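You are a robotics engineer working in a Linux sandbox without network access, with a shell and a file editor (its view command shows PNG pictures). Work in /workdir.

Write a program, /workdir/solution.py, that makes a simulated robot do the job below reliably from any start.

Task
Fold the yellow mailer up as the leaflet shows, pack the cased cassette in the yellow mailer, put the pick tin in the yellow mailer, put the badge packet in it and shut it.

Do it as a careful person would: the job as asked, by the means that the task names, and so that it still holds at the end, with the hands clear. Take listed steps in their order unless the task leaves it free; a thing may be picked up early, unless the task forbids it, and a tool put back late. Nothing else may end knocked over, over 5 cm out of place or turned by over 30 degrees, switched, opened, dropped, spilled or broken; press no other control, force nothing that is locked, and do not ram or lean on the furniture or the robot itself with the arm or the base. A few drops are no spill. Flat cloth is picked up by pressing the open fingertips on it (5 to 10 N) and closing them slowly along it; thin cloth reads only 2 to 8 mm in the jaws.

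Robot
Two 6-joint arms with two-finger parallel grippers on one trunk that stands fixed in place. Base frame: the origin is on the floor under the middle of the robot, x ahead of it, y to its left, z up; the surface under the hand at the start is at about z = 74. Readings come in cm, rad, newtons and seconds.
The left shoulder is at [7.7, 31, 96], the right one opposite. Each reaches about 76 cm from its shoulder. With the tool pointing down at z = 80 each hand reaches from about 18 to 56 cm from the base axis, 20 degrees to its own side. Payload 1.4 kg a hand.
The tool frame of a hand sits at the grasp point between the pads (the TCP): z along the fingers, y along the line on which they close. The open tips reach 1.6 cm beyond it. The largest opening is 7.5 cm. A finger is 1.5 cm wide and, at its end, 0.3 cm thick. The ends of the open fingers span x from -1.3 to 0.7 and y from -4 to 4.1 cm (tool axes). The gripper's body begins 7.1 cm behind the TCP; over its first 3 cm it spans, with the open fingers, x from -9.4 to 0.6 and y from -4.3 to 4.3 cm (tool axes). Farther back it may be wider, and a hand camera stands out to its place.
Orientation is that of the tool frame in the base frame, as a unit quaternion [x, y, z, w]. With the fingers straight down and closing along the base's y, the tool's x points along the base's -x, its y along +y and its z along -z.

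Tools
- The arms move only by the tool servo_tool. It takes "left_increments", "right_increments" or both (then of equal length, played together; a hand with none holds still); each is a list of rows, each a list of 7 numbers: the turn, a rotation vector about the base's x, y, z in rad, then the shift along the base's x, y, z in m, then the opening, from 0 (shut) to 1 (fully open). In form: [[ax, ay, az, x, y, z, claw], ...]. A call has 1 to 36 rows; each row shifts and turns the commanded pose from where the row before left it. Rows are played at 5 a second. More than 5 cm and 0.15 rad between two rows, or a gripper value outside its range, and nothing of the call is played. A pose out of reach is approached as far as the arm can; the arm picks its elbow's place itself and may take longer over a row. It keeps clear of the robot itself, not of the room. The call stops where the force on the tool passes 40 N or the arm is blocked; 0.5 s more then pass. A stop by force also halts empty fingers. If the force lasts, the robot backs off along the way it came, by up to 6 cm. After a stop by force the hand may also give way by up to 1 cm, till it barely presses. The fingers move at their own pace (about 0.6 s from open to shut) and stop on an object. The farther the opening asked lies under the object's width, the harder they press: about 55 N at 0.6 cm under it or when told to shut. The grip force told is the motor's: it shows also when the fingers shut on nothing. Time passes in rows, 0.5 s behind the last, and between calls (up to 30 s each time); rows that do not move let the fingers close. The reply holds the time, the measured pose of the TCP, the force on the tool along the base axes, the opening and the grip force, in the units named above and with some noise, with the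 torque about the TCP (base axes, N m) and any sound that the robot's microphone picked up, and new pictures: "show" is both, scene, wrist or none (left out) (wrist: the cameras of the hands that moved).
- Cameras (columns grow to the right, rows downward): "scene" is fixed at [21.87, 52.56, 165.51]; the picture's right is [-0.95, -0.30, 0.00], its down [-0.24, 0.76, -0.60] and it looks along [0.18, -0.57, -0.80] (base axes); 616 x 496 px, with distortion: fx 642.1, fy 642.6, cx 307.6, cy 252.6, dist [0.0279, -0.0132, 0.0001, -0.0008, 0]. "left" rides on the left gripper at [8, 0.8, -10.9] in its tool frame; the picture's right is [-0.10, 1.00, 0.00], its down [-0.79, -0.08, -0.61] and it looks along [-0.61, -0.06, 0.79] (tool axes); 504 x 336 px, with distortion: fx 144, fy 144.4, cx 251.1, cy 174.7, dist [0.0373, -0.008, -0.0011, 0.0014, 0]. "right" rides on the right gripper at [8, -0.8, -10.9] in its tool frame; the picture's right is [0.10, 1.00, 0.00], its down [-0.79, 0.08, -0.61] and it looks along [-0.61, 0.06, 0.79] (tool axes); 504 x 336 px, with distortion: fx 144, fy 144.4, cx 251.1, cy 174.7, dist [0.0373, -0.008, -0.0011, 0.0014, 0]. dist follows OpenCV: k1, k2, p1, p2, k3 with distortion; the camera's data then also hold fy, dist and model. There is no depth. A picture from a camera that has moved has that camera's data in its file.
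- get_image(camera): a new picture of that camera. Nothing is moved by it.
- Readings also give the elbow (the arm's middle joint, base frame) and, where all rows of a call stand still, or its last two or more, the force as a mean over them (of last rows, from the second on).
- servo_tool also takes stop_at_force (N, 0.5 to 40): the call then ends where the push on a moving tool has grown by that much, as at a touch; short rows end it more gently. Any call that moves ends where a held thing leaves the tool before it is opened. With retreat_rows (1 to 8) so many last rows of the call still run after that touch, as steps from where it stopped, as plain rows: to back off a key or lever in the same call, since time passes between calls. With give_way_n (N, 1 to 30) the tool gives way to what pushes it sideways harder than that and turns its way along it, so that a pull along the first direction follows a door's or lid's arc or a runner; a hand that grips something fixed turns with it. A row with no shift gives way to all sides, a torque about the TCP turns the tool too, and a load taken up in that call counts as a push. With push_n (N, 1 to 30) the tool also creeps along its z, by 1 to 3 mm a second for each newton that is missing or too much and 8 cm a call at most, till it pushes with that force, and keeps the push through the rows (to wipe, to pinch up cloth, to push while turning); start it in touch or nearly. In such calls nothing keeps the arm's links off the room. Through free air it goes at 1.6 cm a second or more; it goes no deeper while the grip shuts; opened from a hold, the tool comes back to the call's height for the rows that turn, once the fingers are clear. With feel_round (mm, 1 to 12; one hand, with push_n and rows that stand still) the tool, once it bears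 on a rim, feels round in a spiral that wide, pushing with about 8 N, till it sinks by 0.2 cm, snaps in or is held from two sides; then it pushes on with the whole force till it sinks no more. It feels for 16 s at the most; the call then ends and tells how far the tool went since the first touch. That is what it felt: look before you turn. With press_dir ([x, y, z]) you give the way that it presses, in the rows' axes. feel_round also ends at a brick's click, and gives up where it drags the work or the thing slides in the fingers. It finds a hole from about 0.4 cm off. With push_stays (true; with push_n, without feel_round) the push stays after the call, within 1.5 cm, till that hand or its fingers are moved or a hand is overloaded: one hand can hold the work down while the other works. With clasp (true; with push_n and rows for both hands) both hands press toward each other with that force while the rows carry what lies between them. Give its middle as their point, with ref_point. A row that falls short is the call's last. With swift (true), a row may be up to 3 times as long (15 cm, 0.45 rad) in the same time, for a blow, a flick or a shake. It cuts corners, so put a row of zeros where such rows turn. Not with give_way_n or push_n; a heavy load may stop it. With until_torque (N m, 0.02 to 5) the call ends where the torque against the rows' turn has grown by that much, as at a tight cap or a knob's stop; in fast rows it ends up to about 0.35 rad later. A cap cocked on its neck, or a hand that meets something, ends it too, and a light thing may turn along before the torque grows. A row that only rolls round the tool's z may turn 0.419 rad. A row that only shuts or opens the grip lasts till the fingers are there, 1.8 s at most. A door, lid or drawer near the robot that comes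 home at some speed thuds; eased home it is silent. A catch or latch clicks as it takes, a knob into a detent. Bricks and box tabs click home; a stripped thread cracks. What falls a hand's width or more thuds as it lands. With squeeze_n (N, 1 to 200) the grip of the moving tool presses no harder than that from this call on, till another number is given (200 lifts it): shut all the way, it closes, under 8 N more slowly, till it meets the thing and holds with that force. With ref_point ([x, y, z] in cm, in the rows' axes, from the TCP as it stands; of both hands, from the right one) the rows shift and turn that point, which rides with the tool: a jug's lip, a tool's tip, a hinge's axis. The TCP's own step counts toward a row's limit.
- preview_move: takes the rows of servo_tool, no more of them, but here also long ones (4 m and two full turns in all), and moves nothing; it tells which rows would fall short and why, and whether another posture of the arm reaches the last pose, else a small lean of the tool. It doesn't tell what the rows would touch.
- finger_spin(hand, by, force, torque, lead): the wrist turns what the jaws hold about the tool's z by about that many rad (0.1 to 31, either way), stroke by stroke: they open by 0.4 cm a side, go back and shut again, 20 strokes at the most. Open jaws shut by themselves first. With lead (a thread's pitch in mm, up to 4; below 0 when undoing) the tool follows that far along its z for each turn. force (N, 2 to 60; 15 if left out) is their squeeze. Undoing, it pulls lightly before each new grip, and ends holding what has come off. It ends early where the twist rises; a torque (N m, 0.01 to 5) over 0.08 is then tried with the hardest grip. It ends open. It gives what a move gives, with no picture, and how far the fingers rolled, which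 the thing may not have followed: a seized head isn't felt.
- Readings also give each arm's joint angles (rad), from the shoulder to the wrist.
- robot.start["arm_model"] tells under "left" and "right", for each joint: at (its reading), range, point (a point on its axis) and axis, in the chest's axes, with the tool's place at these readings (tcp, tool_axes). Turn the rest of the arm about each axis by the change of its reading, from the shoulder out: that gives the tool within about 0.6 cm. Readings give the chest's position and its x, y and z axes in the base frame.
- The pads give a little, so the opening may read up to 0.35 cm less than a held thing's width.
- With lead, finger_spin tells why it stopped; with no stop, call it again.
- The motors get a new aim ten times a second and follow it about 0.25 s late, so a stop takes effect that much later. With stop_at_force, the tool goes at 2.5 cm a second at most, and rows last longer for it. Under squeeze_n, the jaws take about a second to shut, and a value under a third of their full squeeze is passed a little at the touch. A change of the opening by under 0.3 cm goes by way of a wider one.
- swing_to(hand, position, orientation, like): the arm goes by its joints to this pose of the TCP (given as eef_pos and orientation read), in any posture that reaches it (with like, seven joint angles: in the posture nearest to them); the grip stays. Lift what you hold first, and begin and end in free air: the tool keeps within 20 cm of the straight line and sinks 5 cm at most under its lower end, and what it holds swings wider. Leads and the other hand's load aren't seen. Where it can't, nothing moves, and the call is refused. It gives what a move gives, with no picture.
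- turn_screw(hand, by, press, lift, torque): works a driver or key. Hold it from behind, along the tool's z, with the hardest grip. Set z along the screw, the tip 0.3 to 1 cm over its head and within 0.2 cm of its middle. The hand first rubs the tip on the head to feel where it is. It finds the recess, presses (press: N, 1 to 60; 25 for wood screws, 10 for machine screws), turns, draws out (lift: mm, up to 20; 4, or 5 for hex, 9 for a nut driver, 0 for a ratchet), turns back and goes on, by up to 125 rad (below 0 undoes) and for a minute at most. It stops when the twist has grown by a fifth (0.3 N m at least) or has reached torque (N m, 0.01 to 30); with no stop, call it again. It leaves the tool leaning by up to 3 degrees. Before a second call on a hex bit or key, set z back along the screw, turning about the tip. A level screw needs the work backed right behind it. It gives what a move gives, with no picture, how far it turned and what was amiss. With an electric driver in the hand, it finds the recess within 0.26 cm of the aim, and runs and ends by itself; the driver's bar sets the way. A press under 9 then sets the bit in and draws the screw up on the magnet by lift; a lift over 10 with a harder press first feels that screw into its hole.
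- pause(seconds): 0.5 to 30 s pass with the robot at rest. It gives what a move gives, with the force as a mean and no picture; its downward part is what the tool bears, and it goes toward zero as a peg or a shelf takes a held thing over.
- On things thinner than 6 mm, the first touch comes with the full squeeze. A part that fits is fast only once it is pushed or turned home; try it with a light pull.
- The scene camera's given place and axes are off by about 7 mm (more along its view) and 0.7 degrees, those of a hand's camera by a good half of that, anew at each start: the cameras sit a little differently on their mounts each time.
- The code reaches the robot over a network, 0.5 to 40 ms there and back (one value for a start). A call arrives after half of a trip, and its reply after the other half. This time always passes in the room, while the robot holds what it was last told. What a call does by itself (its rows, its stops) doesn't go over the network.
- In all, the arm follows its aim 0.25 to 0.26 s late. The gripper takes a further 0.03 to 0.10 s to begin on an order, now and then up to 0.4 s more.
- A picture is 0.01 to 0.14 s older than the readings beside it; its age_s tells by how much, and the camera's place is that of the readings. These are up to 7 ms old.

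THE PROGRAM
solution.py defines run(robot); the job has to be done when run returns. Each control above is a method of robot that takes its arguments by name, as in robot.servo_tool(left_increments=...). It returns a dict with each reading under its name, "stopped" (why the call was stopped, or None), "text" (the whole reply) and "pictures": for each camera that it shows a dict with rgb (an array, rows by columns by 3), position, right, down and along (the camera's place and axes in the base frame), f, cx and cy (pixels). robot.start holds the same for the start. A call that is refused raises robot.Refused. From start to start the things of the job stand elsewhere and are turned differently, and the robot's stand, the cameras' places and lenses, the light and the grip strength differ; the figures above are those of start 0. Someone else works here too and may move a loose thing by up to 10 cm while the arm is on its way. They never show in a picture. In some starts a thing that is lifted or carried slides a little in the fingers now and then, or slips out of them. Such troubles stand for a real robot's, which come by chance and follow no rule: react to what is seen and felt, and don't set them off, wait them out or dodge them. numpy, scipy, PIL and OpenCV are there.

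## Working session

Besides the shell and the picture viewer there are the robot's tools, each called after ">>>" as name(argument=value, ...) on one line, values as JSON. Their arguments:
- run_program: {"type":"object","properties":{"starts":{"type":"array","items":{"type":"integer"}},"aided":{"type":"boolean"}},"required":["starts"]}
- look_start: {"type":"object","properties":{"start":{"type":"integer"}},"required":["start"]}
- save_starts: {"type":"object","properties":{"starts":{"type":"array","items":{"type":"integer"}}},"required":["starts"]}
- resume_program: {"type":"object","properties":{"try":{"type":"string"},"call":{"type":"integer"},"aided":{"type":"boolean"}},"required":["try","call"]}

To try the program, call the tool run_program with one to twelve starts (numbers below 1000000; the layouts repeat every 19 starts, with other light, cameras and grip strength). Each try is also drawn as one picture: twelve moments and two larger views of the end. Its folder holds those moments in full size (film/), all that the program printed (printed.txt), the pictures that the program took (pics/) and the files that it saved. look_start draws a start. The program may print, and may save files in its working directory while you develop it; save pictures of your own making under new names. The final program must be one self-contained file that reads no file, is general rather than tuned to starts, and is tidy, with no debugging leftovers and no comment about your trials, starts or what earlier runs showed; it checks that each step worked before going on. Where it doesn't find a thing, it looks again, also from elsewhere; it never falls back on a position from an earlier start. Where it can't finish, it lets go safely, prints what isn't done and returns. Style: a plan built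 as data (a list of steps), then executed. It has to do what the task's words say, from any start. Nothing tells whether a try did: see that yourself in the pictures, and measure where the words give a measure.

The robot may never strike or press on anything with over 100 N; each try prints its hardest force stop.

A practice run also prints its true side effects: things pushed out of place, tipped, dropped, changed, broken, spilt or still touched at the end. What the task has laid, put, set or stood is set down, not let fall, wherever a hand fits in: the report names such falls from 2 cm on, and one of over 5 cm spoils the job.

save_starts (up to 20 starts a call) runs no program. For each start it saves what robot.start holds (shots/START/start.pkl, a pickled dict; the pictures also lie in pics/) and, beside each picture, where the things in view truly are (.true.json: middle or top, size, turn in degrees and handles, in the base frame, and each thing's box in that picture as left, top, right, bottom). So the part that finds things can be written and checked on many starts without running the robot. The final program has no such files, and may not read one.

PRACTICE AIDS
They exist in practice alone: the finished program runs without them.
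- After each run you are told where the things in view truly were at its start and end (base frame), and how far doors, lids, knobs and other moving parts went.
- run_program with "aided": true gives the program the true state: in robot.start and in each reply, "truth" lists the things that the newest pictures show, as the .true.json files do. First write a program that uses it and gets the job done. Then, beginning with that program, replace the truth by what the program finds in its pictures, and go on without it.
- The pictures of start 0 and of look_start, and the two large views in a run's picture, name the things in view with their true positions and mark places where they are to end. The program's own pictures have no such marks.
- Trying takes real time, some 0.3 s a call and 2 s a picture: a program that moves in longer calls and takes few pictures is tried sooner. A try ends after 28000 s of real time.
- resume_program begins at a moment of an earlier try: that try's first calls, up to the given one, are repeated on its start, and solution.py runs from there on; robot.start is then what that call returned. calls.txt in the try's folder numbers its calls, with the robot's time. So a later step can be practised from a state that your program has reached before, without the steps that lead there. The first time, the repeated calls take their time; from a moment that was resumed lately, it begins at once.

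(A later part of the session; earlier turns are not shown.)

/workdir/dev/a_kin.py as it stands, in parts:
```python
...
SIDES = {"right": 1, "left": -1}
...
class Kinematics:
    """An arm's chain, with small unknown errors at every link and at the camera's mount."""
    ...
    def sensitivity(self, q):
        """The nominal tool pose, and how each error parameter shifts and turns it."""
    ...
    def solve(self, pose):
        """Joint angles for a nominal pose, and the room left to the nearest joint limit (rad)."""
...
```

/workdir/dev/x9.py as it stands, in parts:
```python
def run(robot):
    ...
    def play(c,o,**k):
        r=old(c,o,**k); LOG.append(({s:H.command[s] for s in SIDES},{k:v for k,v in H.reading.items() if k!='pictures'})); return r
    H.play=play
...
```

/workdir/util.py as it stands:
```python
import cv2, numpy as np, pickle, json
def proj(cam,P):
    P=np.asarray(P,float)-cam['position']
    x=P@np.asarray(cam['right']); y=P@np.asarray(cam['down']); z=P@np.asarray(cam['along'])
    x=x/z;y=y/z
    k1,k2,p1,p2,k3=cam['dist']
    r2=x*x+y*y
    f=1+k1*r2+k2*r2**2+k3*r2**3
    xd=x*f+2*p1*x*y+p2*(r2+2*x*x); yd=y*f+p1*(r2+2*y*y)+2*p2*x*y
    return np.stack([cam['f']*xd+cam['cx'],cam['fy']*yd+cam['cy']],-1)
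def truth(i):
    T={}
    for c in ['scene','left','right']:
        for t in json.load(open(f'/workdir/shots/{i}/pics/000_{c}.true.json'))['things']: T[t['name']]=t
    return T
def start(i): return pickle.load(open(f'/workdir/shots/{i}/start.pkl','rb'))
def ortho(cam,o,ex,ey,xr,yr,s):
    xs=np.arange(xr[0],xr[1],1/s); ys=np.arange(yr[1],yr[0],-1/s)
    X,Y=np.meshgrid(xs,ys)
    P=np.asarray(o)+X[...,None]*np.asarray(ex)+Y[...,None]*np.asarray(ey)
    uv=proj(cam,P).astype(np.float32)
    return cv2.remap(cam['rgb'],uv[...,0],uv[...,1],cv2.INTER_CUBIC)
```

>>> run_program(starts=[5,2], aided=true)

```text
start 5: the program ran to its end; ended at 35 s after 23 calls; force stops 0; side effects: mailer is still touched; picture: runs/017_start5/film.png
truly, at the start (base frame, cm): yellow mailer middle [36.1, -8.6, 74.1], turned -93.0 degrees; cased cassette middle [34.6, -37.5, 77.4], turned -16.0 degrees; yellow mailer inside top [36.5, -8.6, 74.3], turned -93.0 degrees; pick tin middle [32.4, 27.2, 74.8], turned 105.0 degrees; badge packet middle [51.2, 19.6, 74.8], turned -42.0 degrees; yellow mailer left inner wall middle [37.1, 12.3, 74.1], turned to 0.0 degrees (shut 90.0, open 0.0); yellow mailer left wall top middle [36.9, 8.4, 74.1], turned to 0.0 degrees (shut 90.0, open 0.0); yellow mailer left front ear middle [27.2, 3.5, 74.1], turned to -0.0 degrees (shut 90.0, open 0.0); yellow mailer left outer wall middle [36.7, 4.4, 74.1], turned to -0.0 degrees (shut 90.0, open 0.0); yellow mailer right front ear middle [26.1, -19.8, 74.1], turned to -0.0 degrees (shut 90.0, open 0.0); yellow mailer front wall middle [26.6, -8.2, 74.1], turned to -0.0 degrees (shut 90.0, open 0.0); yellow mailer right outer wall middle [35.5, -21.6, 74.1], turned to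 -0.0 degrees (shut 90.0, open 0.0); yellow mailer left back ear middle [46.1, 2.6, 74.1], turned to 0.0 degrees (shut 90.0, open 0.0); yellow mailer right wall top middle [35.3, -25.6, 74.1], turned to 0.0 degrees (shut 90.0, open 0.0); yellow mailer right inner wall middle [35.1, -29.5, 74.1], turned to 0.0 degrees (shut 90.0, open 0.0); yellow mailer right back ear middle [44.9, -20.7, 74.1], turned to 0.0 degrees (shut 90.0, open 0.0)
truly, at the end (base frame, cm): yellow mailer middle [36.0, -9.1, 74.1], turned -90.0 degrees; cased cassette middle [34.6, -37.5, 77.4], turned -16.0 degrees; yellow mailer inside top [36.4, -9.1, 74.3], turned -90.0 degrees; badge packet middle [51.2, 19.6, 74.8], turned -42.0 degrees; yellow mailer left front ear middle [26.6, 2.6, 74.2], turned to 0.1 degrees (shut 90.0, open 0.0); yellow mailer back wall middle [45.6, -9.1, 74.1], turned to 0.0 degrees (shut 90.0, open 0.0); yellow mailer left outer wall middle [36.0, 3.9, 74.2], turned to 0.0 degrees (shut 90.0, open 0.0); yellow mailer right back ear middle [45.4, -20.7, 74.2], turned to 0.0 degrees (shut 90.0, open 0.0); yellow mailer right outer wall middle [36.0, -22.1, 74.2], turned to 0.0 degrees (shut 90.0, open 0.0); yellow mailer left wall top middle [36.1, 7.9, 74.2], turned to -0.0 degrees (shut 90.0, open 0.0); yellow mailer front wall middle [26.5, -9.1, 74.2], turned to -0.0 degrees (shut 90.0, open 0.0); yellow mailer right wall top middle [36.0, -26.1, 74.2], turned to -0.0 degrees (shut 90.0, open 0.0); yellow mailer left inner wall middle [36.1, 11.8, 74.2], turned to -0.0 degrees (shut 90.0, open 0.0); yellow mailer right front ear middle [26.6, -20.7, 74.2], turned to 0.0 degrees (shut 90.0, open 0.0); yellow mailer left back ear middle [45.5, 2.5, 74.2], turned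 to 0.0 degrees (shut 90.0, open 0.0); yellow mailer lid middle [54.9, -9.1, 74.2], turned to -0.0 degrees (shut 90.0, open 0.0)
truly, parts that move: yellow mailer left inner wall turns from 90 (shut) to 0 (open) degrees: 0 at the start, 0 to 0 on the way, -0 at the end; yellow mailer left wall top turns from 90 (shut) to 0 (open) degrees: 0 at the start, 0 to 0 on the way, -0 at the end; yellow mailer left front ear turns from 90 (shut) to 0 (open) degrees: -0 at the start, -0 to 0.1 on the way, 0.1 at the end; yellow mailer left outer wall turns from 90 (shut) to 0 (open) degrees: -0 at the start, -0 to -0 on the way, 0 at the end; yellow mailer right front ear turns from 90 (shut) to 0 (open) degrees: -0 at the start, -0 to -0 on the way, 0 at the end; yellow mailer front wall turns from 90 (shut) to 0 (open) degrees: -0 at the start, -0 to -0 on the way, -0 at the end; yellow mailer right outer wall turns from 90 (shut) to 0 (open) degrees: -0 at the start, -0 to -0 on the way, 0 at the end; yellow mailer left back ear turns from 90 (shut) to 0 (open) degrees: 0 at the start, 0 to 0 on the way, 0 at the end
(4.1,3.6,0.2 F-1,-0,6 )
(4.0,3.6,0.2 F0,-1,8 )
(4.1,3.6,0.2 F0,-3,12 )
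lift (-15.8,-10.1,0.1 F-1,-1,3 )(-13.5,-10.5,0.1 F-7,-1,4  M0.4,-0.1,2,t0)(-11.3,-10.2,3.1 F-1,0,-0  M0.5,-0.1,3,t0)(-16.0,-10.1,1.9 F0,-2,3  M0.5,-0.1,3,t0)
in (-15.4,-10.9,0.8 F-0,0,2  M0.5,-0.1,3,t0)
20 (-15.4,-10.9,2.2 F-0,1,-3  M0.5,-0.1,3,t0)
40 (-15.1,-10.1,3.8 F0,0,-2  M0.5,-0.1,3,t0)
60 (-14.3,-8.7,5.1 F-1,-1,-3  M0.5,-0.1,3,t0)
80 (-13.3,-6.8,6.2 F-1,-1,2  M0.5,-0.1,3,t0)
off (-17.1,-11.3,3.8 F0,1,-1  M0.5,-0.1,3,t0)
front (-7.4,-10.6,2.8 F-2,-2,3  M0.5,-0.1,3,t0)
90 (-7.5,-3.6,3.6 F-1,-2,0  M0.5,-0.1,3,t0)
120 (-7.5,-0.8,4.2 F-2,-3,0  M0.5,-0.1,3,t0)
150 (-7.6,1.3,2.3 F-2,-2,1  M0.5,-0.1,3,t0)
170 (-7.5,2.0,0.6 F-2,-5,1  M0.5,-0.1,3,t0)
185 (-7.5,2.1,0.3 F-4,-6,8  M0.5,-0.1,3,t0)
(-7.7,-5.8,3.8 F-1,1,1  M0.5,-0.1,3,t0)

start 2: the program ran to its end; ended at 41 s after 26 calls; force stops 0; side effects: mailer is still touched; picture: runs/017_start2/film.png
truly, at the start (base frame, cm): yellow mailer middle [39.2, -10.0, 74.1], turned -94.0 degrees; cased cassette middle [56.4, -41.2, 77.4], turned 9.0 degrees; yellow mailer inside top [39.6, -10.0, 74.3], turned -94.0 degrees; pick tin middle [47.0, 20.6, 74.8], turned 130.0 degrees; badge packet middle [68.9, 9.6, 74.8], turned -46.0 degrees; red plug middle [34.4, 37.1, 74.6], turned 0.0 degrees; yellow plug middle [37.4, 36.8, 74.6], turned 0.0 degrees; yellow mailer right front ear middle [28.9, -20.9, 74.1], turned to -0.0 degrees (shut 90.0, open 0.0); yellow mailer front wall middle [29.7, -9.3, 74.1], turned to -0.0 degrees (shut 90.0, open 0.0); blue plug middle [40.4, 32.7, 74.6], turned 0.0 degrees; yellow mailer right outer wall middle [38.2, -23.0, 74.1], turned to -0.0 degrees (shut 90.0, open 0.0); yellow mailer right wall top middle [37.9, -27.0, 74.1], turned to 0.0 degrees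 (shut 90.0, open 0.0); purple plug middle [43.4, 31.1, 74.6], turned 0.0 degrees; yellow mailer right inner wall middle [37.6, -30.9, 74.1], turned to 0.0 degrees (shut 90.0, open 0.0); yellow mailer left front ear middle [30.7, 2.3, 74.1], turned to -0.0 degrees (shut 90.0, open 0.0); yellow mailer right back ear middle [47.7, -22.3, 74.1], turned to 0.0 degrees (shut 90.0, open 0.0)
truly, at the end (base frame, cm): yellow mailer middle [39.1, -10.5, 74.1], turned -92.0 degrees; cased cassette middle [56.4, -41.2, 77.4], turned 9.0 degrees; yellow mailer inside top [39.5, -10.5, 74.3], turned -92.0 degrees; pick tin middle [47.0, 20.6, 74.8], turned 130.0 degrees; badge packet middle [68.9, 9.6, 74.8], turned -46.0 degrees; yellow mailer back wall middle [48.7, -10.8, 74.1], turned to 0.0 degrees (shut 90.0, open 0.0); yellow mailer left front ear middle [30.2, 1.5, 74.2], turned to 0.0 degrees (shut 90.0, open 0.0); yellow mailer right back ear middle [48.1, -22.4, 74.2], turned to 0.0 degrees (shut 90.0, open 0.0); yellow mailer front wall middle [29.6, -10.1, 74.2], turned to 0.0 degrees (shut 90.0, open 0.0); yellow mailer right outer wall middle [38.6, -23.5, 74.2], turned to 0.0 degrees (shut 90.0, open 0.0); yellow mailer left outer wall middle [39.6, 2.5, 74.2], turned to 0.0 degrees (shut 90.0, open 0.0); yellow mailer right wall top middle [38.5, -27.4, 74.2], turned to -0.0 degrees (shut 90.0, open 0.0); yellow mailer left wall top middle [39.8, 6.5, 74.2], turned to -0.0 degrees (shut 90.0, open 0.0); yellow mailer right front ear middle [29.3, -21.7, 74.2], turned to 0.0 degrees (shut 90.0, open 0.0); yellow mailer lid middle [58.1, -11.2, 74.2], turned to -0.0 degrees (shut 90.0, open 0.0); yellow mailer right lid wing middle [57.6, -22.1, 74.2], turned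 to 0.0 degrees (shut 90.0, open 0.0)
truly, parts that move: yellow mailer right front ear turns from 90 (shut) to 0 (open) degrees: -0 at the start, -0 to -0 on the way, 0 at the end; yellow mailer front wall turns from 90 (shut) to 0 (open) degrees: -0 at the start, -0 to -0 on the way, 0 at the end; yellow mailer right outer wall turns from 90 (shut) to 0 (open) degrees: -0 at the start, -0 to -0 on the way, 0 at the end; yellow mailer right wall top turns from 90 (shut) to 0 (open) degrees: 0 at the start, 0 to 0 on the way, -0 at the end; yellow mailer right inner wall turns from 90 (shut) to 0 (open) degrees: 0 at the start, 0 to 0 on the way, -0 at the end; yellow mailer left front ear turns from 90 (shut) to 0 (open) degrees: -0 at the start, -0 to -0 on the way, 0 at the end; yellow mailer right back ear turns from 90 (shut) to 0 (open) degrees: 0 at the start, 0 to 0 on the way, 0 at the end; yellow mailer back wall turns from 90 (shut) to 0 (open) degrees: -0 at the start, -0 to -0 on the way, 0 at the end
(4.1,3.6,0.5 F1,-1,5 )
(4.2,3.6,0.4 F-0,-2,10 )
(4.2,3.6,0.3 F1,-4,11 )
lift (-15.6,-10.1,0.1 F-2,-1,5 )(-13.5,-10.4,0.1 F-6,0,4  M0.4,0.0,1,t0)(-7.9,-10.3,4.2 F-1,-1,3  M0.5,-0.1,2,t0)(-16.0,-10.2,2.1 F-0,-1,0  M0.5,-0.1,2,t0)
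pinch (-8.9,-11.0,2.2 F5,6,-2  M0.5,-0.1,2,t0) 3.21
20 (-9.0,-10.0,3.7 F5,6,-2  M0.5,-0.1,2,t0)
40 (-9.0,-8.8,4.6 F1,1,0  M0.5,-0.1,2,t0)
60 (-9.1,-7.0,5.3 F5,6,-2  M0.5,-0.1,2,t0)
80 (-9.0,-5.1,5.3 F-0,1,-3  M0.5,-0.1,2,t0)
open (-9.1,-5.1,5.3 F-1,-1,1  M0.5,-0.1,2,t0)
off (-9.1,-5.1,10.0 F-4,-4,-2  M0.5,-0.1,2,t0)
front (-5.4,-13.4,3.8 F-0,-1,2  M0.5,-0.1,2,t0)
90 (-5.5,-6.4,4.5 F-3,-5,1  M0.5,-0.1,2,t0)
120 (-5.5,-3.7,5.3 F-3,-5,0  M0.5,-0.1,2,t0)
150 (-5.4,-1.5,3.4 F-1,-3,0  M0.5,-0.1,2,t0)
170 (-5.6,-0.9,1.6 F-1,-2,0  M0.5,-0.1,2,t0)
185 (-5.5,-0.5,0.4 F0,-0,1  M0.5,-0.1,2,t0)
(-5.7,-8.7,4.7 F4,7,-3  M0.5,-0.1,2,t0)
```

```bash
cd /workdir; cat > kp.py <<'E'
import pickle,sys
exec(open('dev/a_kin.py').read()); np.set_printoptions(precision=2,suppress=True,linewidth=200)
am,ch,LOG=pickle.load(open('runs/017_start2/log.pkl','rb'))
D=[];T=[]
for s in SIDES:
    K=Kinematics(am[s],np.array(ch))
    for c,r in LOG:
        q=np.array(r[s+'_joint angles'])[K.JOINTS]; qc=K.solve(c[s])[0]
        J=K.sensitivity(q)[1][:,24:30].copy(); J[:3]/=100
        tau=-J.T@np.r_[r[s+'_force'],r[s+'_moment']]
        D.append(qc-q);T.append(tau)
D=np.array(D);T=np.array(T)
for j in range(6):
    A=np.c_[D[:,j],np.ones(len(D))]; x=np.linalg.lstsq(A,T[:,j],rcond=None)[0]
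    print(j,x,'res',(T[:,j]-A@x).std().round(3),'tau sd',T[:,j].std().round(2),'dq sd deg',np.degrees(D[:,j].std()).round(2))
print(np.c_[np.degrees(D),T][[3,4,28,31,32,33,34]])
print(K.limits.T)
print(LOG[5][1]['text'])
E
python3 kp.py
```

```text
0 [70.15 -0.1 ] res 0.31 tau sd 0.4 dq sd deg 0.21
1 [67.06 -0.34] res 0.555 tau sd 1.59 dq sd deg 1.28
2 [52.14  0.03] res 0.947 tau sd 1.08 dq sd deg 0.58
3 [13.6  -0.11] res 0.721 tau sd 0.81 dq sd deg 1.59
4 [-3.36  0.07] res 0.151 tau sd 0.15 dq sd deg 0.3
5 [ 8.84 -0.03] res 0.087 tau sd 0.13 dq sd deg 0.65
[[-0.05  2.3   0.36 -2.39  0.3   0.43 -0.32  3.31  1.22 -0.63  0.08 -0.02]
 [-0.05  2.98  0.6  -3.42  0.3   0.43 -0.3   3.16  0.37 -1.26 -0.06  0.04]
 [ 0.19  0.39  0.61 -0.7  -0.39  0.19 -0.09  0.66  0.48  0.01  0.32 -0.09]
 [-0.01  0.88 -0.47 -0.27  0.25 -0.52  0.37  1.04 -0.17 -0.3   0.45 -0.11]
 [ 1.08  0.42 -0.48 -2.25  0.58  0.36  1.7   0.68 -0.27 -0.26  0.02  0.04]
 [ 0.02  0.75 -0.57 -0.37  0.47  0.12 -0.23  0.64 -0.09 -0.16  0.47 -0.09]
 [-0.29  0.57 -0.4  -0.09 -0.3  -0.16 -0.24 -0.21 -0.51 -0.25  0.03  0.  ]]
[[-2.58 -1.54  0.03 -1.54  0.03 -2.06]
 [ 3.02  2.06  3.05  1.54  3.11  2.06]]
time_s: 7.9
left_eef_pos: [30.68, 7.72, 74.79]
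left_orientation: [0.012, 0.903, -0.428, -0.046]
left_force: [-1.0, 2.3, 4.9]
left_moment: [0.07, -0.02, 0.02]
left_gripper_width: 0.0
left_grasp_force: 44.7
left_joint angles: [0.307, 0.757, 0.0, 2.201, -0.042, 0.703, 0.386]
left_elbow: [25.24, 23.9, 115.25]
right_eef_pos: [42.51, -14.19, 75.92]
right_orientation: [0.059, 0.995, 0.011, 0.074]
right_force: [-3.6, -0.2, 10.8]
right_moment: [-0.38, 0.12, 0.01]
right_gripper_width: 7.5
right_grasp_force: 0.1
right_joint angles: [0.374, 0.745, 0.0, 1.705, 0.546, 1.613, 0.49]
right_elbow: [24.51, -22.74, 115.24]
left joints allow a turn about the tool's z of: [2.618, -1.745]
chest position: [-0.03, 0.02, 96.01]
chest axes: [[1.0, 0.0, 0.0002], [0.0, 1.0, -0.0001], [-0.0002, 0.0001, 1.0]]
```

```bash
cd /workdir; cat > t5.py <<'E'
from util import *
ims=[]
for i in range(19):
    d=start(i); o=ortho(d['pictures']['scene'],[0,0,74],[0,-1,0],[1,0,0],(-55,60),(5,90),3)
    o=np.ascontiguousarray(o[...,::-1])
    for x in range(10,90,10): cv2.line(o,(0,int((90-x)*3)),(6,int((90-x)*3)),(0,0,255),1)
    for y in range(-50,60,10): cv2.line(o,(int((55-y)*3),248),(int((55-y)*3),255),(0,0,255),1)
    cv2.putText(o,str(i),(3,14),0,.5,(255,0,0),2); ims.append(o)
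ims.append(ims[0]*0)
cv2.imwrite('v/lay.png',np.vstack([np.hstack(ims[k:k+5]) for k in range(0,20,5)]))
E
python3 t5.py
```

```text
(no output)
```

View /workdir/v/lay.png

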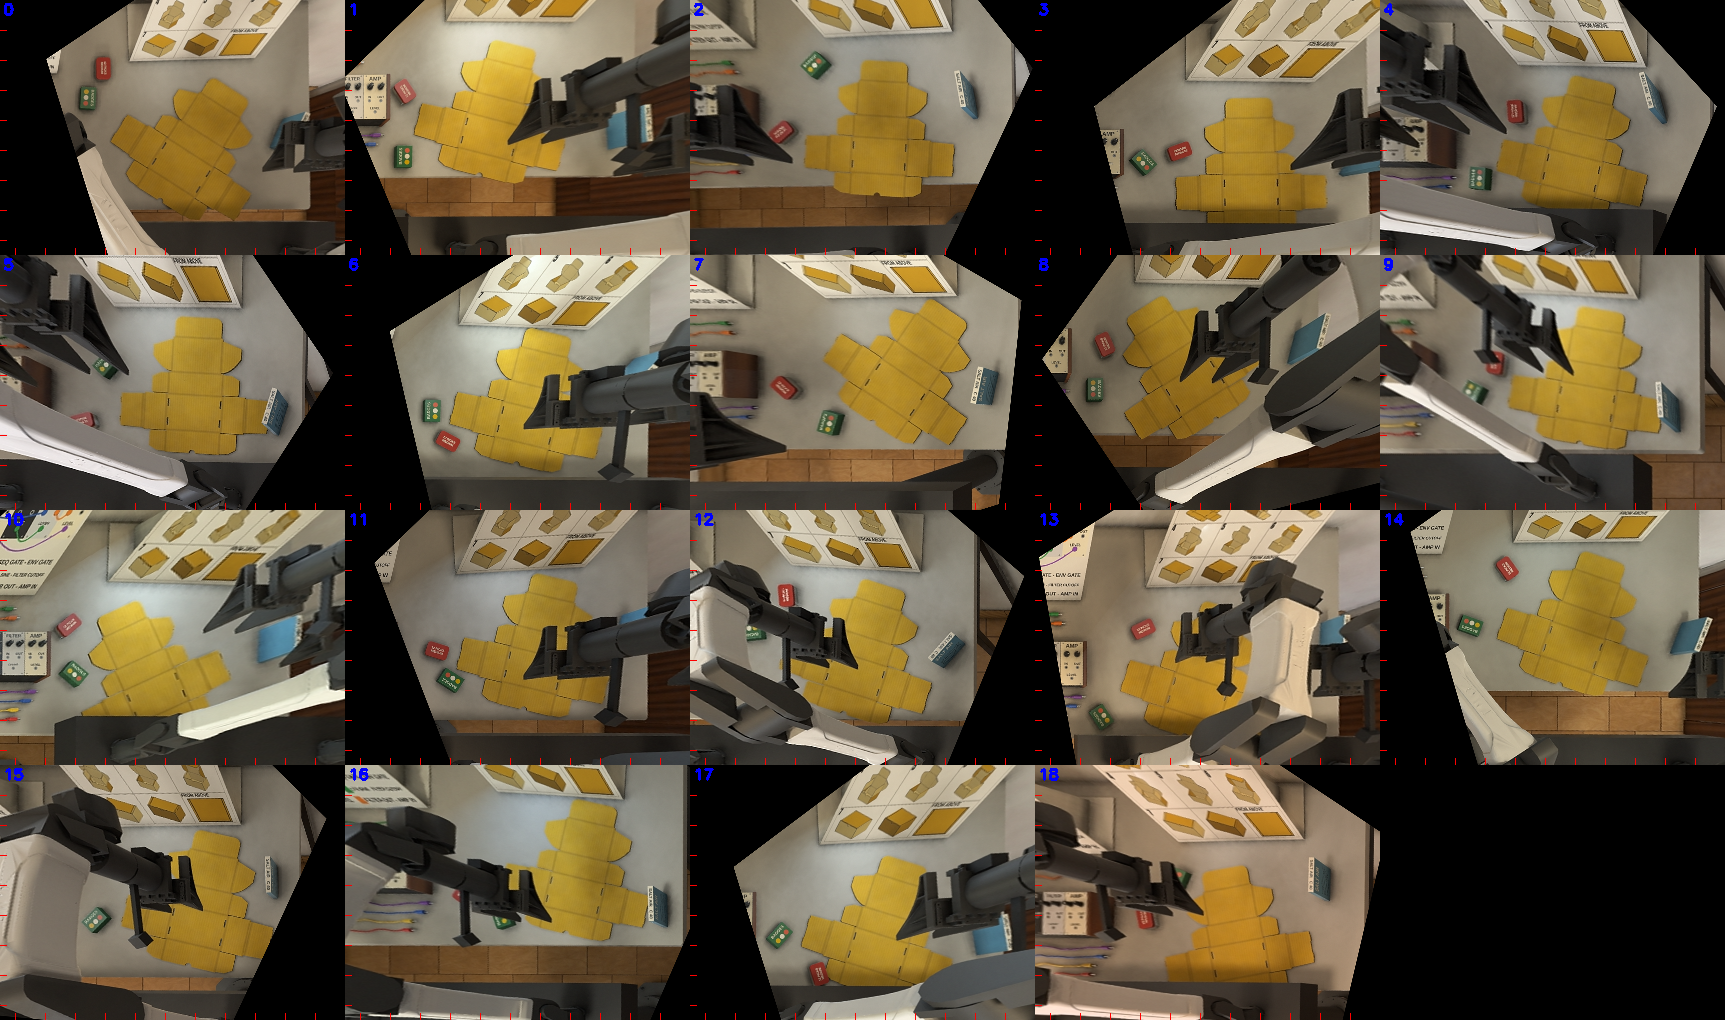

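```bash
cd /workdir; ls; ls dev runs | head -80; cat mk.sh; cat dev/a_kin.py
```

```text
cal.pkl
cal0.py
cal1.py
cal2.pkl
cal2.py
cal3.py
cal4.py
dev
fit0.py
kp.py
mk.sh
mont.py
pics
runs
shots
solution.py
start0
t1.py
t2.py
t3.py
t4.py
t5.py
tmpl.py
util.py
v
dev:
a_kin.py
b_move.py
x0.py
x1.py
x2.py
x3.py
x4.py
x5.py
x6.py
x7.py
x8.py
x9.py
x_cal.py
x_common.py

runs:
002_start0
003_start11
004_start12
004_start2
004_start5
004_start6
005_start5
006_start5
007_start5
008_start12
009_start12
010_start12
011_start12
012_start12
012_start2
012_start5
012_start6
013_start12
013_start2
013_start5
013_start6
014_start12
014_start2
014_start5
014_start6
015_start12
015_start2
015_start5
015_start6
016_start12
016_start2
016_start5
016_start6
017_start2
017_start5
#!/bin/bash
cd /workdir; cat dev/a_kin.py dev/b_move.py dev/x_common.py dev/x_cal.py "$@" > solution.py
import cv2
import numpy as np
from scipy.spatial.transform import Rotation

# Lengths are in cm. Angles are in degrees, except for joint angles and rotation vectors.
TABLE = 74.0
SIDES = {"right": 1, "left": -1}
X, Y, Z = np.eye(3)


# ---------------------------------------------------------------- geometry

def unit(v):
    v = np.asarray(v, float)
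    return v / np.linalg.norm(v)


def spin(vector):
    return cv2.Rodrigues(np.asarray(vector, float))[0]


def spin_vector(matrix):
    return Rotation.from_matrix(matrix).as_rotvec()


def turn(axis, degrees):
    return spin(np.asarray(axis, float) * np.radians(degrees))


def frame(position=(0, 0, 0), rotation=None):
    pose = np.eye(4)
    pose[:3, 3] = position
    if rotation is not None:
        pose[:3, :3] = rotation
    return pose


def about(point, axis, degrees):
    rotation = turn(axis, degrees)
    return frame(point - rotation @ point, rotation)


def nudge(six):
    return frame(six[:3], spin(six[3:]))


def invert(pose):
    return frame(-pose[:3, :3].T @ pose[:3, 3], pose[:3, :3].T)


def carry(pose, points):
    return np.asarray(points, float) @ pose[:3, :3].T + pose[:3, 3]


def blend(a, b, share):
    twist = spin_vector(b[:3, :3] @ a[:3, :3].T)
    return frame(a[:3, 3] + share * (b[:3, 3] - a[:3, 3]), spin(share * twist) @ a[:3, :3])


def gap(a, b):
    """Shift and rotation vector that lead from pose a to pose b."""
    return np.r_[b[:3, 3] - a[:3, 3], spin_vector(b[:3, :3] @ a[:3, :3].T)]


def lever(arm):
    """Maps a small shift and turn at one point to the shift and turn at another, this far from it."""
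    matrix = np.eye(6)
    matrix[:3, 3:] = [[0, arm[2], -arm[1]], [-arm[2], 0, arm[0]], [arm[1], -arm[0], 0]]
    return matrix


def wrap(degrees, period=360):
    return (degrees + period / 2) % period - period / 2


def heading(degrees):
    return np.array([np.cos(np.radians(degrees)), np.sin(np.radians(degrees)), 0.0])


def attitude(yaw, lean=0.0, toward=0.0):
    """Tool axes: fingers down, the hand's back toward yaw, then the fingers leant toward a heading."""
    return turn(heading(toward - 90), lean) @ turn(Z, yaw) @ np.diag([-1.0, 1.0, -1.0])


# ---------------------------------------------------------------- arm model

class Kinematics:
    """An arm's chain, with small unknown errors at every link and at the camera's mount."""

    JOINTS = [0, 1, 3, 4, 5, 6]
    WRIST = np.array([-4.4, 0.0, -16.7])
    SPREAD = np.r_[[0.6] * 3, np.radians([0.65] * 3),                       # the arm's foot
                   [0.14] * 18,                                             # link lengths
                   np.radians([0.45, 0.45, 0.45, 2.0, 2.0, 2.0]),           # joint zeros
                   [0.3] * 3, np.radians([0.35] * 3)]                       # camera mount

    def __init__(self, model, chest):
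        self.zero = np.array(model["at"])[self.JOINTS]
        self.limits = np.array(model["range"])[self.JOINTS]
        self.points = np.array(model["point"])[self.JOINTS] + chest
        self.axes = np.array([unit(model["axis"][j]) for j in self.JOINTS])
        tool = Rotation.from_matrix(np.array(model["tool_axes"]).T).as_matrix()
        self.tool = frame(model["tcp"] + chest, tool)
        self.error = np.zeros(len(self.SPREAD))
        self.sense = np.sign(self.axes[0, 2])

    def links(self, q):
        """Nominal joint points, joint axes, link rotations and the tool's pose."""
        pose, points, axes, rotations = np.eye(4), [], [], []
        for point, axis, angle in zip(self.points, self.axes, np.degrees(q - self.zero)):
            pose = pose @ about(point, axis, angle)
            points.append(carry(pose, point))
            axes.append(pose[:3, :3] @ axis)
            rotations.append(pose[:3, :3])
        return np.array(points), np.array(axes), rotations, pose @ self.tool

    def nominal(self, q):
        return self.links(q)[3]

    def sensitivity(self, q):
        """The nominal tool pose, and how each error parameter shifts and turns it."""
        points, axes, rotations, tool = self.links(q)
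        tcp = tool[:3, 3]
        slope = np.zeros((6, len(self.SPREAD)))
        slope[:, :6] = lever(tcp - points[0])
        slope[:3, 6:24] = np.hstack(rotations)
        slope[:, 24:30] = np.r_[np.cross(axes, tcp - points).T, axes.T]
        return tool, slope

    def actual(self, q):
        tool, slope = self.sensitivity(q)
        offset = slope @ self.error
        return frame(tool[:3, 3] + offset[:3], spin(offset[3:]) @ tool[:3, :3])

    def solve(self, pose):
        """Joint angles for a nominal pose, and the room left to the nearest joint limit (rad)."""
        wrist = carry(pose, self.WRIST) - self.points[0]
        azimuth = np.arctan2(wrist[1], wrist[0])
        local = spin(-azimuth * Z) @ pose[:3, :3]
        pitch = np.arctan2(-local[2, 2], local[0, 2])
        sway = np.arcsin(np.clip(local[1, 2], -1, 1))
        bent = spin(pitch * Y) @ spin(sway * Z) @ spin(np.pi / 2 * Y)
        twist = bent.T @ local
        roll = np.arctan2(twist[1, 0], twist[0, 0])
        out = np.hypot(*wrist[:2]) - 2.0 - 7.3 * np.cos(pitch)
        up = wrist[2] + self.points[0, 2] - self.points[1, 2] + 7.3 * np.sin(pitch)
        upper, fore, crook = 26.4, 25.22, 0.2402
        cosine = (out ** 2 + up ** 2 - upper ** 2 - fore ** 2) / (2 * upper * fore)
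        bend = np.arccos(np.clip(cosine, -1, 1))
        shoulder = np.arctan2(out, up) - np.arctan2(fore * np.sin(bend), upper + fore * np.cos(bend))
        elbow = bend + crook
        q = np.array([self.sense * azimuth, shoulder, elbow, pitch - shoulder - elbow + np.pi / 2,
                      np.pi / 2 - self.sense * sway, self.sense * roll])
        room = min((q - self.limits[:, 0]).min(), (self.limits[:, 1] - q).min(), 2 * (0.96 - cosine))
        return q, room

    def command_for(self, pose):
        """The pose to command so that the tool truly gets to this one."""
        command = pose
        for _ in range(2):
            offset = self.sensitivity(self.solve(command)[0])[1] @ self.error
            command = frame(pose[:3, 3] - offset[:3], spin(-offset[3:]) @ pose[:3, :3])
        return command
```

```bash
cd /workdir; cat dev/b_move.py; cat dev/x_common.py; cat dev/x_cal.py | cut -c1-300; cat dev/x9.py
```

```text
# ---------------------------------------------------------------- moving

class Trouble(Exception):
    """A step did not work out."""


class Hands:
    """Both arms: their commanded poses, their readings, and moves given as true poses."""

    def __init__(self, robot):
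        self.robot = robot
        self.reading = robot.start
        chest = np.array(robot.start["chest position"])
        self.arm = {side: Kinematics(robot.start["arm_model"][side], chest) for side in SIDES}
        self.command = {side: self.read_pose(side) for side in SIDES}
        self.aim = dict(self.command)
        self.opening = {side: 1.0 for side in SIDES}

    def read_pose(self, side):
        rotation = Rotation.from_quat(self.reading[side + "_orientation"]).as_matrix()
        return frame(self.reading[side + "_eef_pos"], rotation)

    def joints(self, side):
        return np.array(self.reading[side + "_joint angles"])[Kinematics.JOINTS]

    def pose(self, side):
        return self.arm[side].actual(self.joints(side))

    def force(self, side):
        return np.array(self.reading[side + "_force"])

    def width(self, side):
        return self.reading[side + "_gripper_width"]

    def play(self, commands, openings, **options):
        """Sends command poses, one a row; returns why the arms stopped early, or None."""
        count = len(next(iter(commands.values())))
        for first in range(0, count, 36):
            rows = {}
            for side, poses in commands.items():
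                rows[side + "_increments"] = []
                for pose, opening in zip(poses[first:first + 36], openings[side][first:first + 36]):
                    step = gap(self.command[side], pose)
                    rows[side + "_increments"].append([*map(float, np.r_[step[3:], step[:3] / 100, opening])])
                    self.command[side], self.opening[side] = pose, opening
            self.reading = self.robot.servo_tool(**rows, **{k: v for k, v in options.items() if v is not None})
            if self.reading["stopped"]:
                for side in commands:
                    self.command[side], self.aim[side] = self.read_pose(side), self.pose(side)
                return self.reading["stopped"]
        return None

    def move(self, paths, step=4.0, opening=None, rest=0, **options):
        """Moves hands together along straight legs through their lists of true poses."""
        legs = max(len(path) for path in paths.values())
        commands = {side: [] for side in paths}
        for leg in range(legs):
            goals = {side: path[min(leg, len(path) - 1)] for side, path in paths.items()}
            spans = [gap(self.aim[side], goals[side]) for side in paths]
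            count = max(max(np.linalg.norm(s[:3]) / step, np.linalg.norm(s[3:]) / 0.13) for s in spans)
            count = max(1, int(np.ceil(count - 0.05)))
            for side in paths:
                start = commands[side][-1] if commands[side] else self.command[side]
                end = self.arm[side].command_for(goals[side])
                commands[side] += [blend(start, end, (k + 1) / count) for k in range(count)]
                self.aim[side] = goals[side]
        for side, poses in commands.items():
            for pose in poses:
                if self.arm[side].solve(pose)[1] < 0:
                    raise Trouble(f"the {side} hand cannot reach {pose[:3, 3].round()} {self.arm[side].solve(pose)}")
        commands = {side: poses + poses[-1:] * rest for side, poses in commands.items()}
        wanted = {**self.opening, **(opening or {})}
        return self.play(commands, {side: [wanted[side]] * len(commands[side]) for side in paths}, **options)

import pickle, time
np.set_printoptions(precision=2,suppress=True,linewidth=200)
_src=open('/workdir/fit0.py').read() if False else None
def thing(r,name):
    for t in r.get('truth',[]):
        if t['name']==name: return t
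def angles(r):
    return {t['name'][14:]:round(t['now']) for t in r.get('truth',[]) if 'now' in t and abs(t['now'])>0.6}
def mailer_true(r):
    m=thing(r,'yellow mailer')
    return m and frame([m['centre'][0],m['centre'][1],TABLE],turn(Z,m['yaw']))
class Lab:
    def __init__(s,robot,start):
        s.H=Hands(robot); s.M=mailer_true(robot.start); s.robot=robot; s.A={}
        for h in SIDES:
            s.H.arm[h].error=np.array(CAL[start,h]); s.H.aim[h]=s.H.pose(h)
            s.H.opening[h]=min(1.0,max(0.0,round(s.H.width(h)/7.5,1)))
    def P(s,x,y,z,yaw=0,lean=0,toward=0,tip=(0.1,0,1.6)):
        R=s.M[:3,:3]@attitude(yaw+90,lean,toward+90); return frame(carry(s.M,[x,y,z])-R@tip,R)
    def rep(s,tag,h='right',upd=False):
        H=s.H;T=H.pose(h); r=H.reading; m=thing(r,'yellow mailer')
        print(tag,int(r['time_s']),r['stopped'] or '',carry(invert(s.M),carry(T,[0.1,0,1.6])),H.force(h),angles(r),m and (m['centre'],m['yaw'],m['tilt']),*[l for l in r['text'].split('\n') if 'sound' in l or 'hear' in l])
        if upd and m: s.M=mailer_true(r)
    def go(s,l=None,r=None,gl=None,gr=None,**k):
        p={};g={}
        for h,a,b in (('left',l,gl),('right',r,gr)):
            if a is not None: p[h]=a if isinstance(a,list) else [a]
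            if b is not None: g[h]=b; p.setdefault(h,[s.H.aim[h]])
        return s.H.move(p,opening=g,**k)
    def say(s,h='left',tip=(0.1,0,1.6)):
        H=s.H; p=carry(invert(s.M),carry(H.pose(h),tip)); f=s.M[:3,:3].T@H.force(h); r=H.reading
        m=mailer_true(r); d=gap(np.eye(4),invert(s.M)@m) if m is not None else np.zeros(6); t=thing(r,'yellow mailer')
        ab=lambda n:''.join(w[0] for w in n.split())
        snd=[l for l in r['text'].split('\n') if 'sound' in l or 'hear' in l or 'click' in l]
        return f"({p[0]:.1f},{p[1]:.1f},{p[2]:.1f} F{f[0]:.0f},{f[1]:.0f},{f[2]:.0f} "+' '.join(f"{ab(k)}{v}" for k,v in angles(r).items())+(f" M{d[0]:.1f},{d[1]:.1f},{np.degrees(d[5]):.0f},t{t['tilt']}" if t and (abs(d).max()>0.15 or t['tilt']>1) else '')+(' STOP' if r['stopped'] else '')+''.join(snd)+")"
def which(robot):
    c=thing(robot.start,'yellow mailer')['centre']
    return {34:12,36:5,39:2,33:6}[round(c[0])]
CAL={(5, 'right'): [0.91456, 0.33806, -0.11304, -0.00337, -0.00863, -0.00884, -0.17985, -0.08594, -0.00615, 0.00469, 0.00963, -0.04287, -0.1712, -0.08146, -0.08277, -0.04861, -0.01797, 0.00622, -0.12708, 0.13315, 0.03824, -0.02809, 0.04719, 0.03761, -0.00424, 0.00701, 0.0057, 0.01349, -0.01274, 0.00
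def run(robot):
    n=which(robot); L=Lab(robot,n); P=L.P; go=L.go; H=L.H; LOG=[]
    old=H.play
    def play(c,o,**k):
        r=old(c,o,**k); LOG.append(({s:H.command[s] for s in SIDES},{k:v for k,v in H.reading.items() if k!='pictures'})); return r
    H.play=play
    try: body(robot,n,L,P,go,H)
    finally: pickle.dump((robot.start['arm_model'],robot.start['chest position'],LOG),open('log.pkl','wb'))
def body(robot,n,L,P,go,H):
    rad=np.radians; S=L.say
    go(P(-18,-9,8,0,45,-90),P(4.3,3.6,6,0,8,0),0,1)
    go(r=P(4.3,3.6,0.5,0,8,0))
    for z in (-0.5,-1.2,-1.8): go(r=P(4.3,3.6,z,0,8,0)); print(S('right'))
    L.M=mailer_true(H.reading)
    Q=lambda x,y,z,lean=52:P(x,y,z,0,lean,-90)
    E=lambda a,r,y=-10:Q(-9-r*np.cos(rad(a)),y,0.25+r*np.sin(rad(a)))
    go(l=[E(30,8),Q(-15.6,-10,-0.3)],step=2,rest=1); o=S()
    go(l=Q(-12.8,-10,0),step=0.5); o+=S()
    top=70 if n==5 else 110
    go(l=[E(a,3.9) for a in range(12,top+1,12)],step=0.8); o+=S()
    go(l=[E(70,4),E(45,6.5),Q(-16,-10,2)],step=1.5); o+=S(); print('lift',o)
    s=5.5
    Wp=lambda a,s,off:(-(5.9+s*np.cos(rad(a))+off*np.sin(rad(a))),0.15+s*np.sin(rad(a))-off*np.cos(rad(a)))
    if n==5:
        go(l=[Q(-15,-11.4,0.2),Q(-9.6,-11.4,0.2)],step=1); print('in',S())
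        for a,x in ((20,-9.6),(40,-9.3),(60,-8.5),(80,-7.5)): go(l=Q(x,*Wp(a,s,0.3)),step=0.7); print(a,S())
        go(l=[Q(-10,*Wp(40,s,1)),Q(-15,-14,5)],step=1.5); print('off',S())
    else:
        G=lambda x,a,nn,ln=0:P(x,*Wp(a,5,-nn),0,ln,0)
        go(l=[Q(-15,-10,8,30),G(-10.5,0,7)],gl=0.8)
        go(l=G(-10.5,0,2),step=2)
        go(l=G(-9,0,2),gl=0,step=0.5,rest=4,squeeze_n=12); print('pinch',S(),H.width('left'))
        for a in (20,40,60,80): go(l=G(-9,a,2,a/4),step=0.7); print(a,S())
        go(gl=0.4,rest=2); print('open',S())
        go(l=frame(H.aim['left'][:3,3]+[0,0,5],H.aim['left'][:3,:3]),show='both'); print('off',S())
    N=lambda x,y,z,ln=30:P(x,y,z,-90,ln,-90)
    go(l=[N(-10,-13.5,10),N(-5.5,-13.5,8)],gl=0); go(l=N(-5.5,-13.3,3.5),step=2); print('front',S())
    go(l=N(-5.5,-6.3,4.5),step=1,show='both'); print(90,S())
    for a in (120,150,170,185): go(l=N(-5.5,*Wp(a,s,0.4)),step=0.8,show='both' if a==185 else None); print(a,S())
    go(l=[N(-5.5,*Wp(a,s,0.4)) for a in (150,120,90,65)],step=1.5,show='both'); print(S())
```

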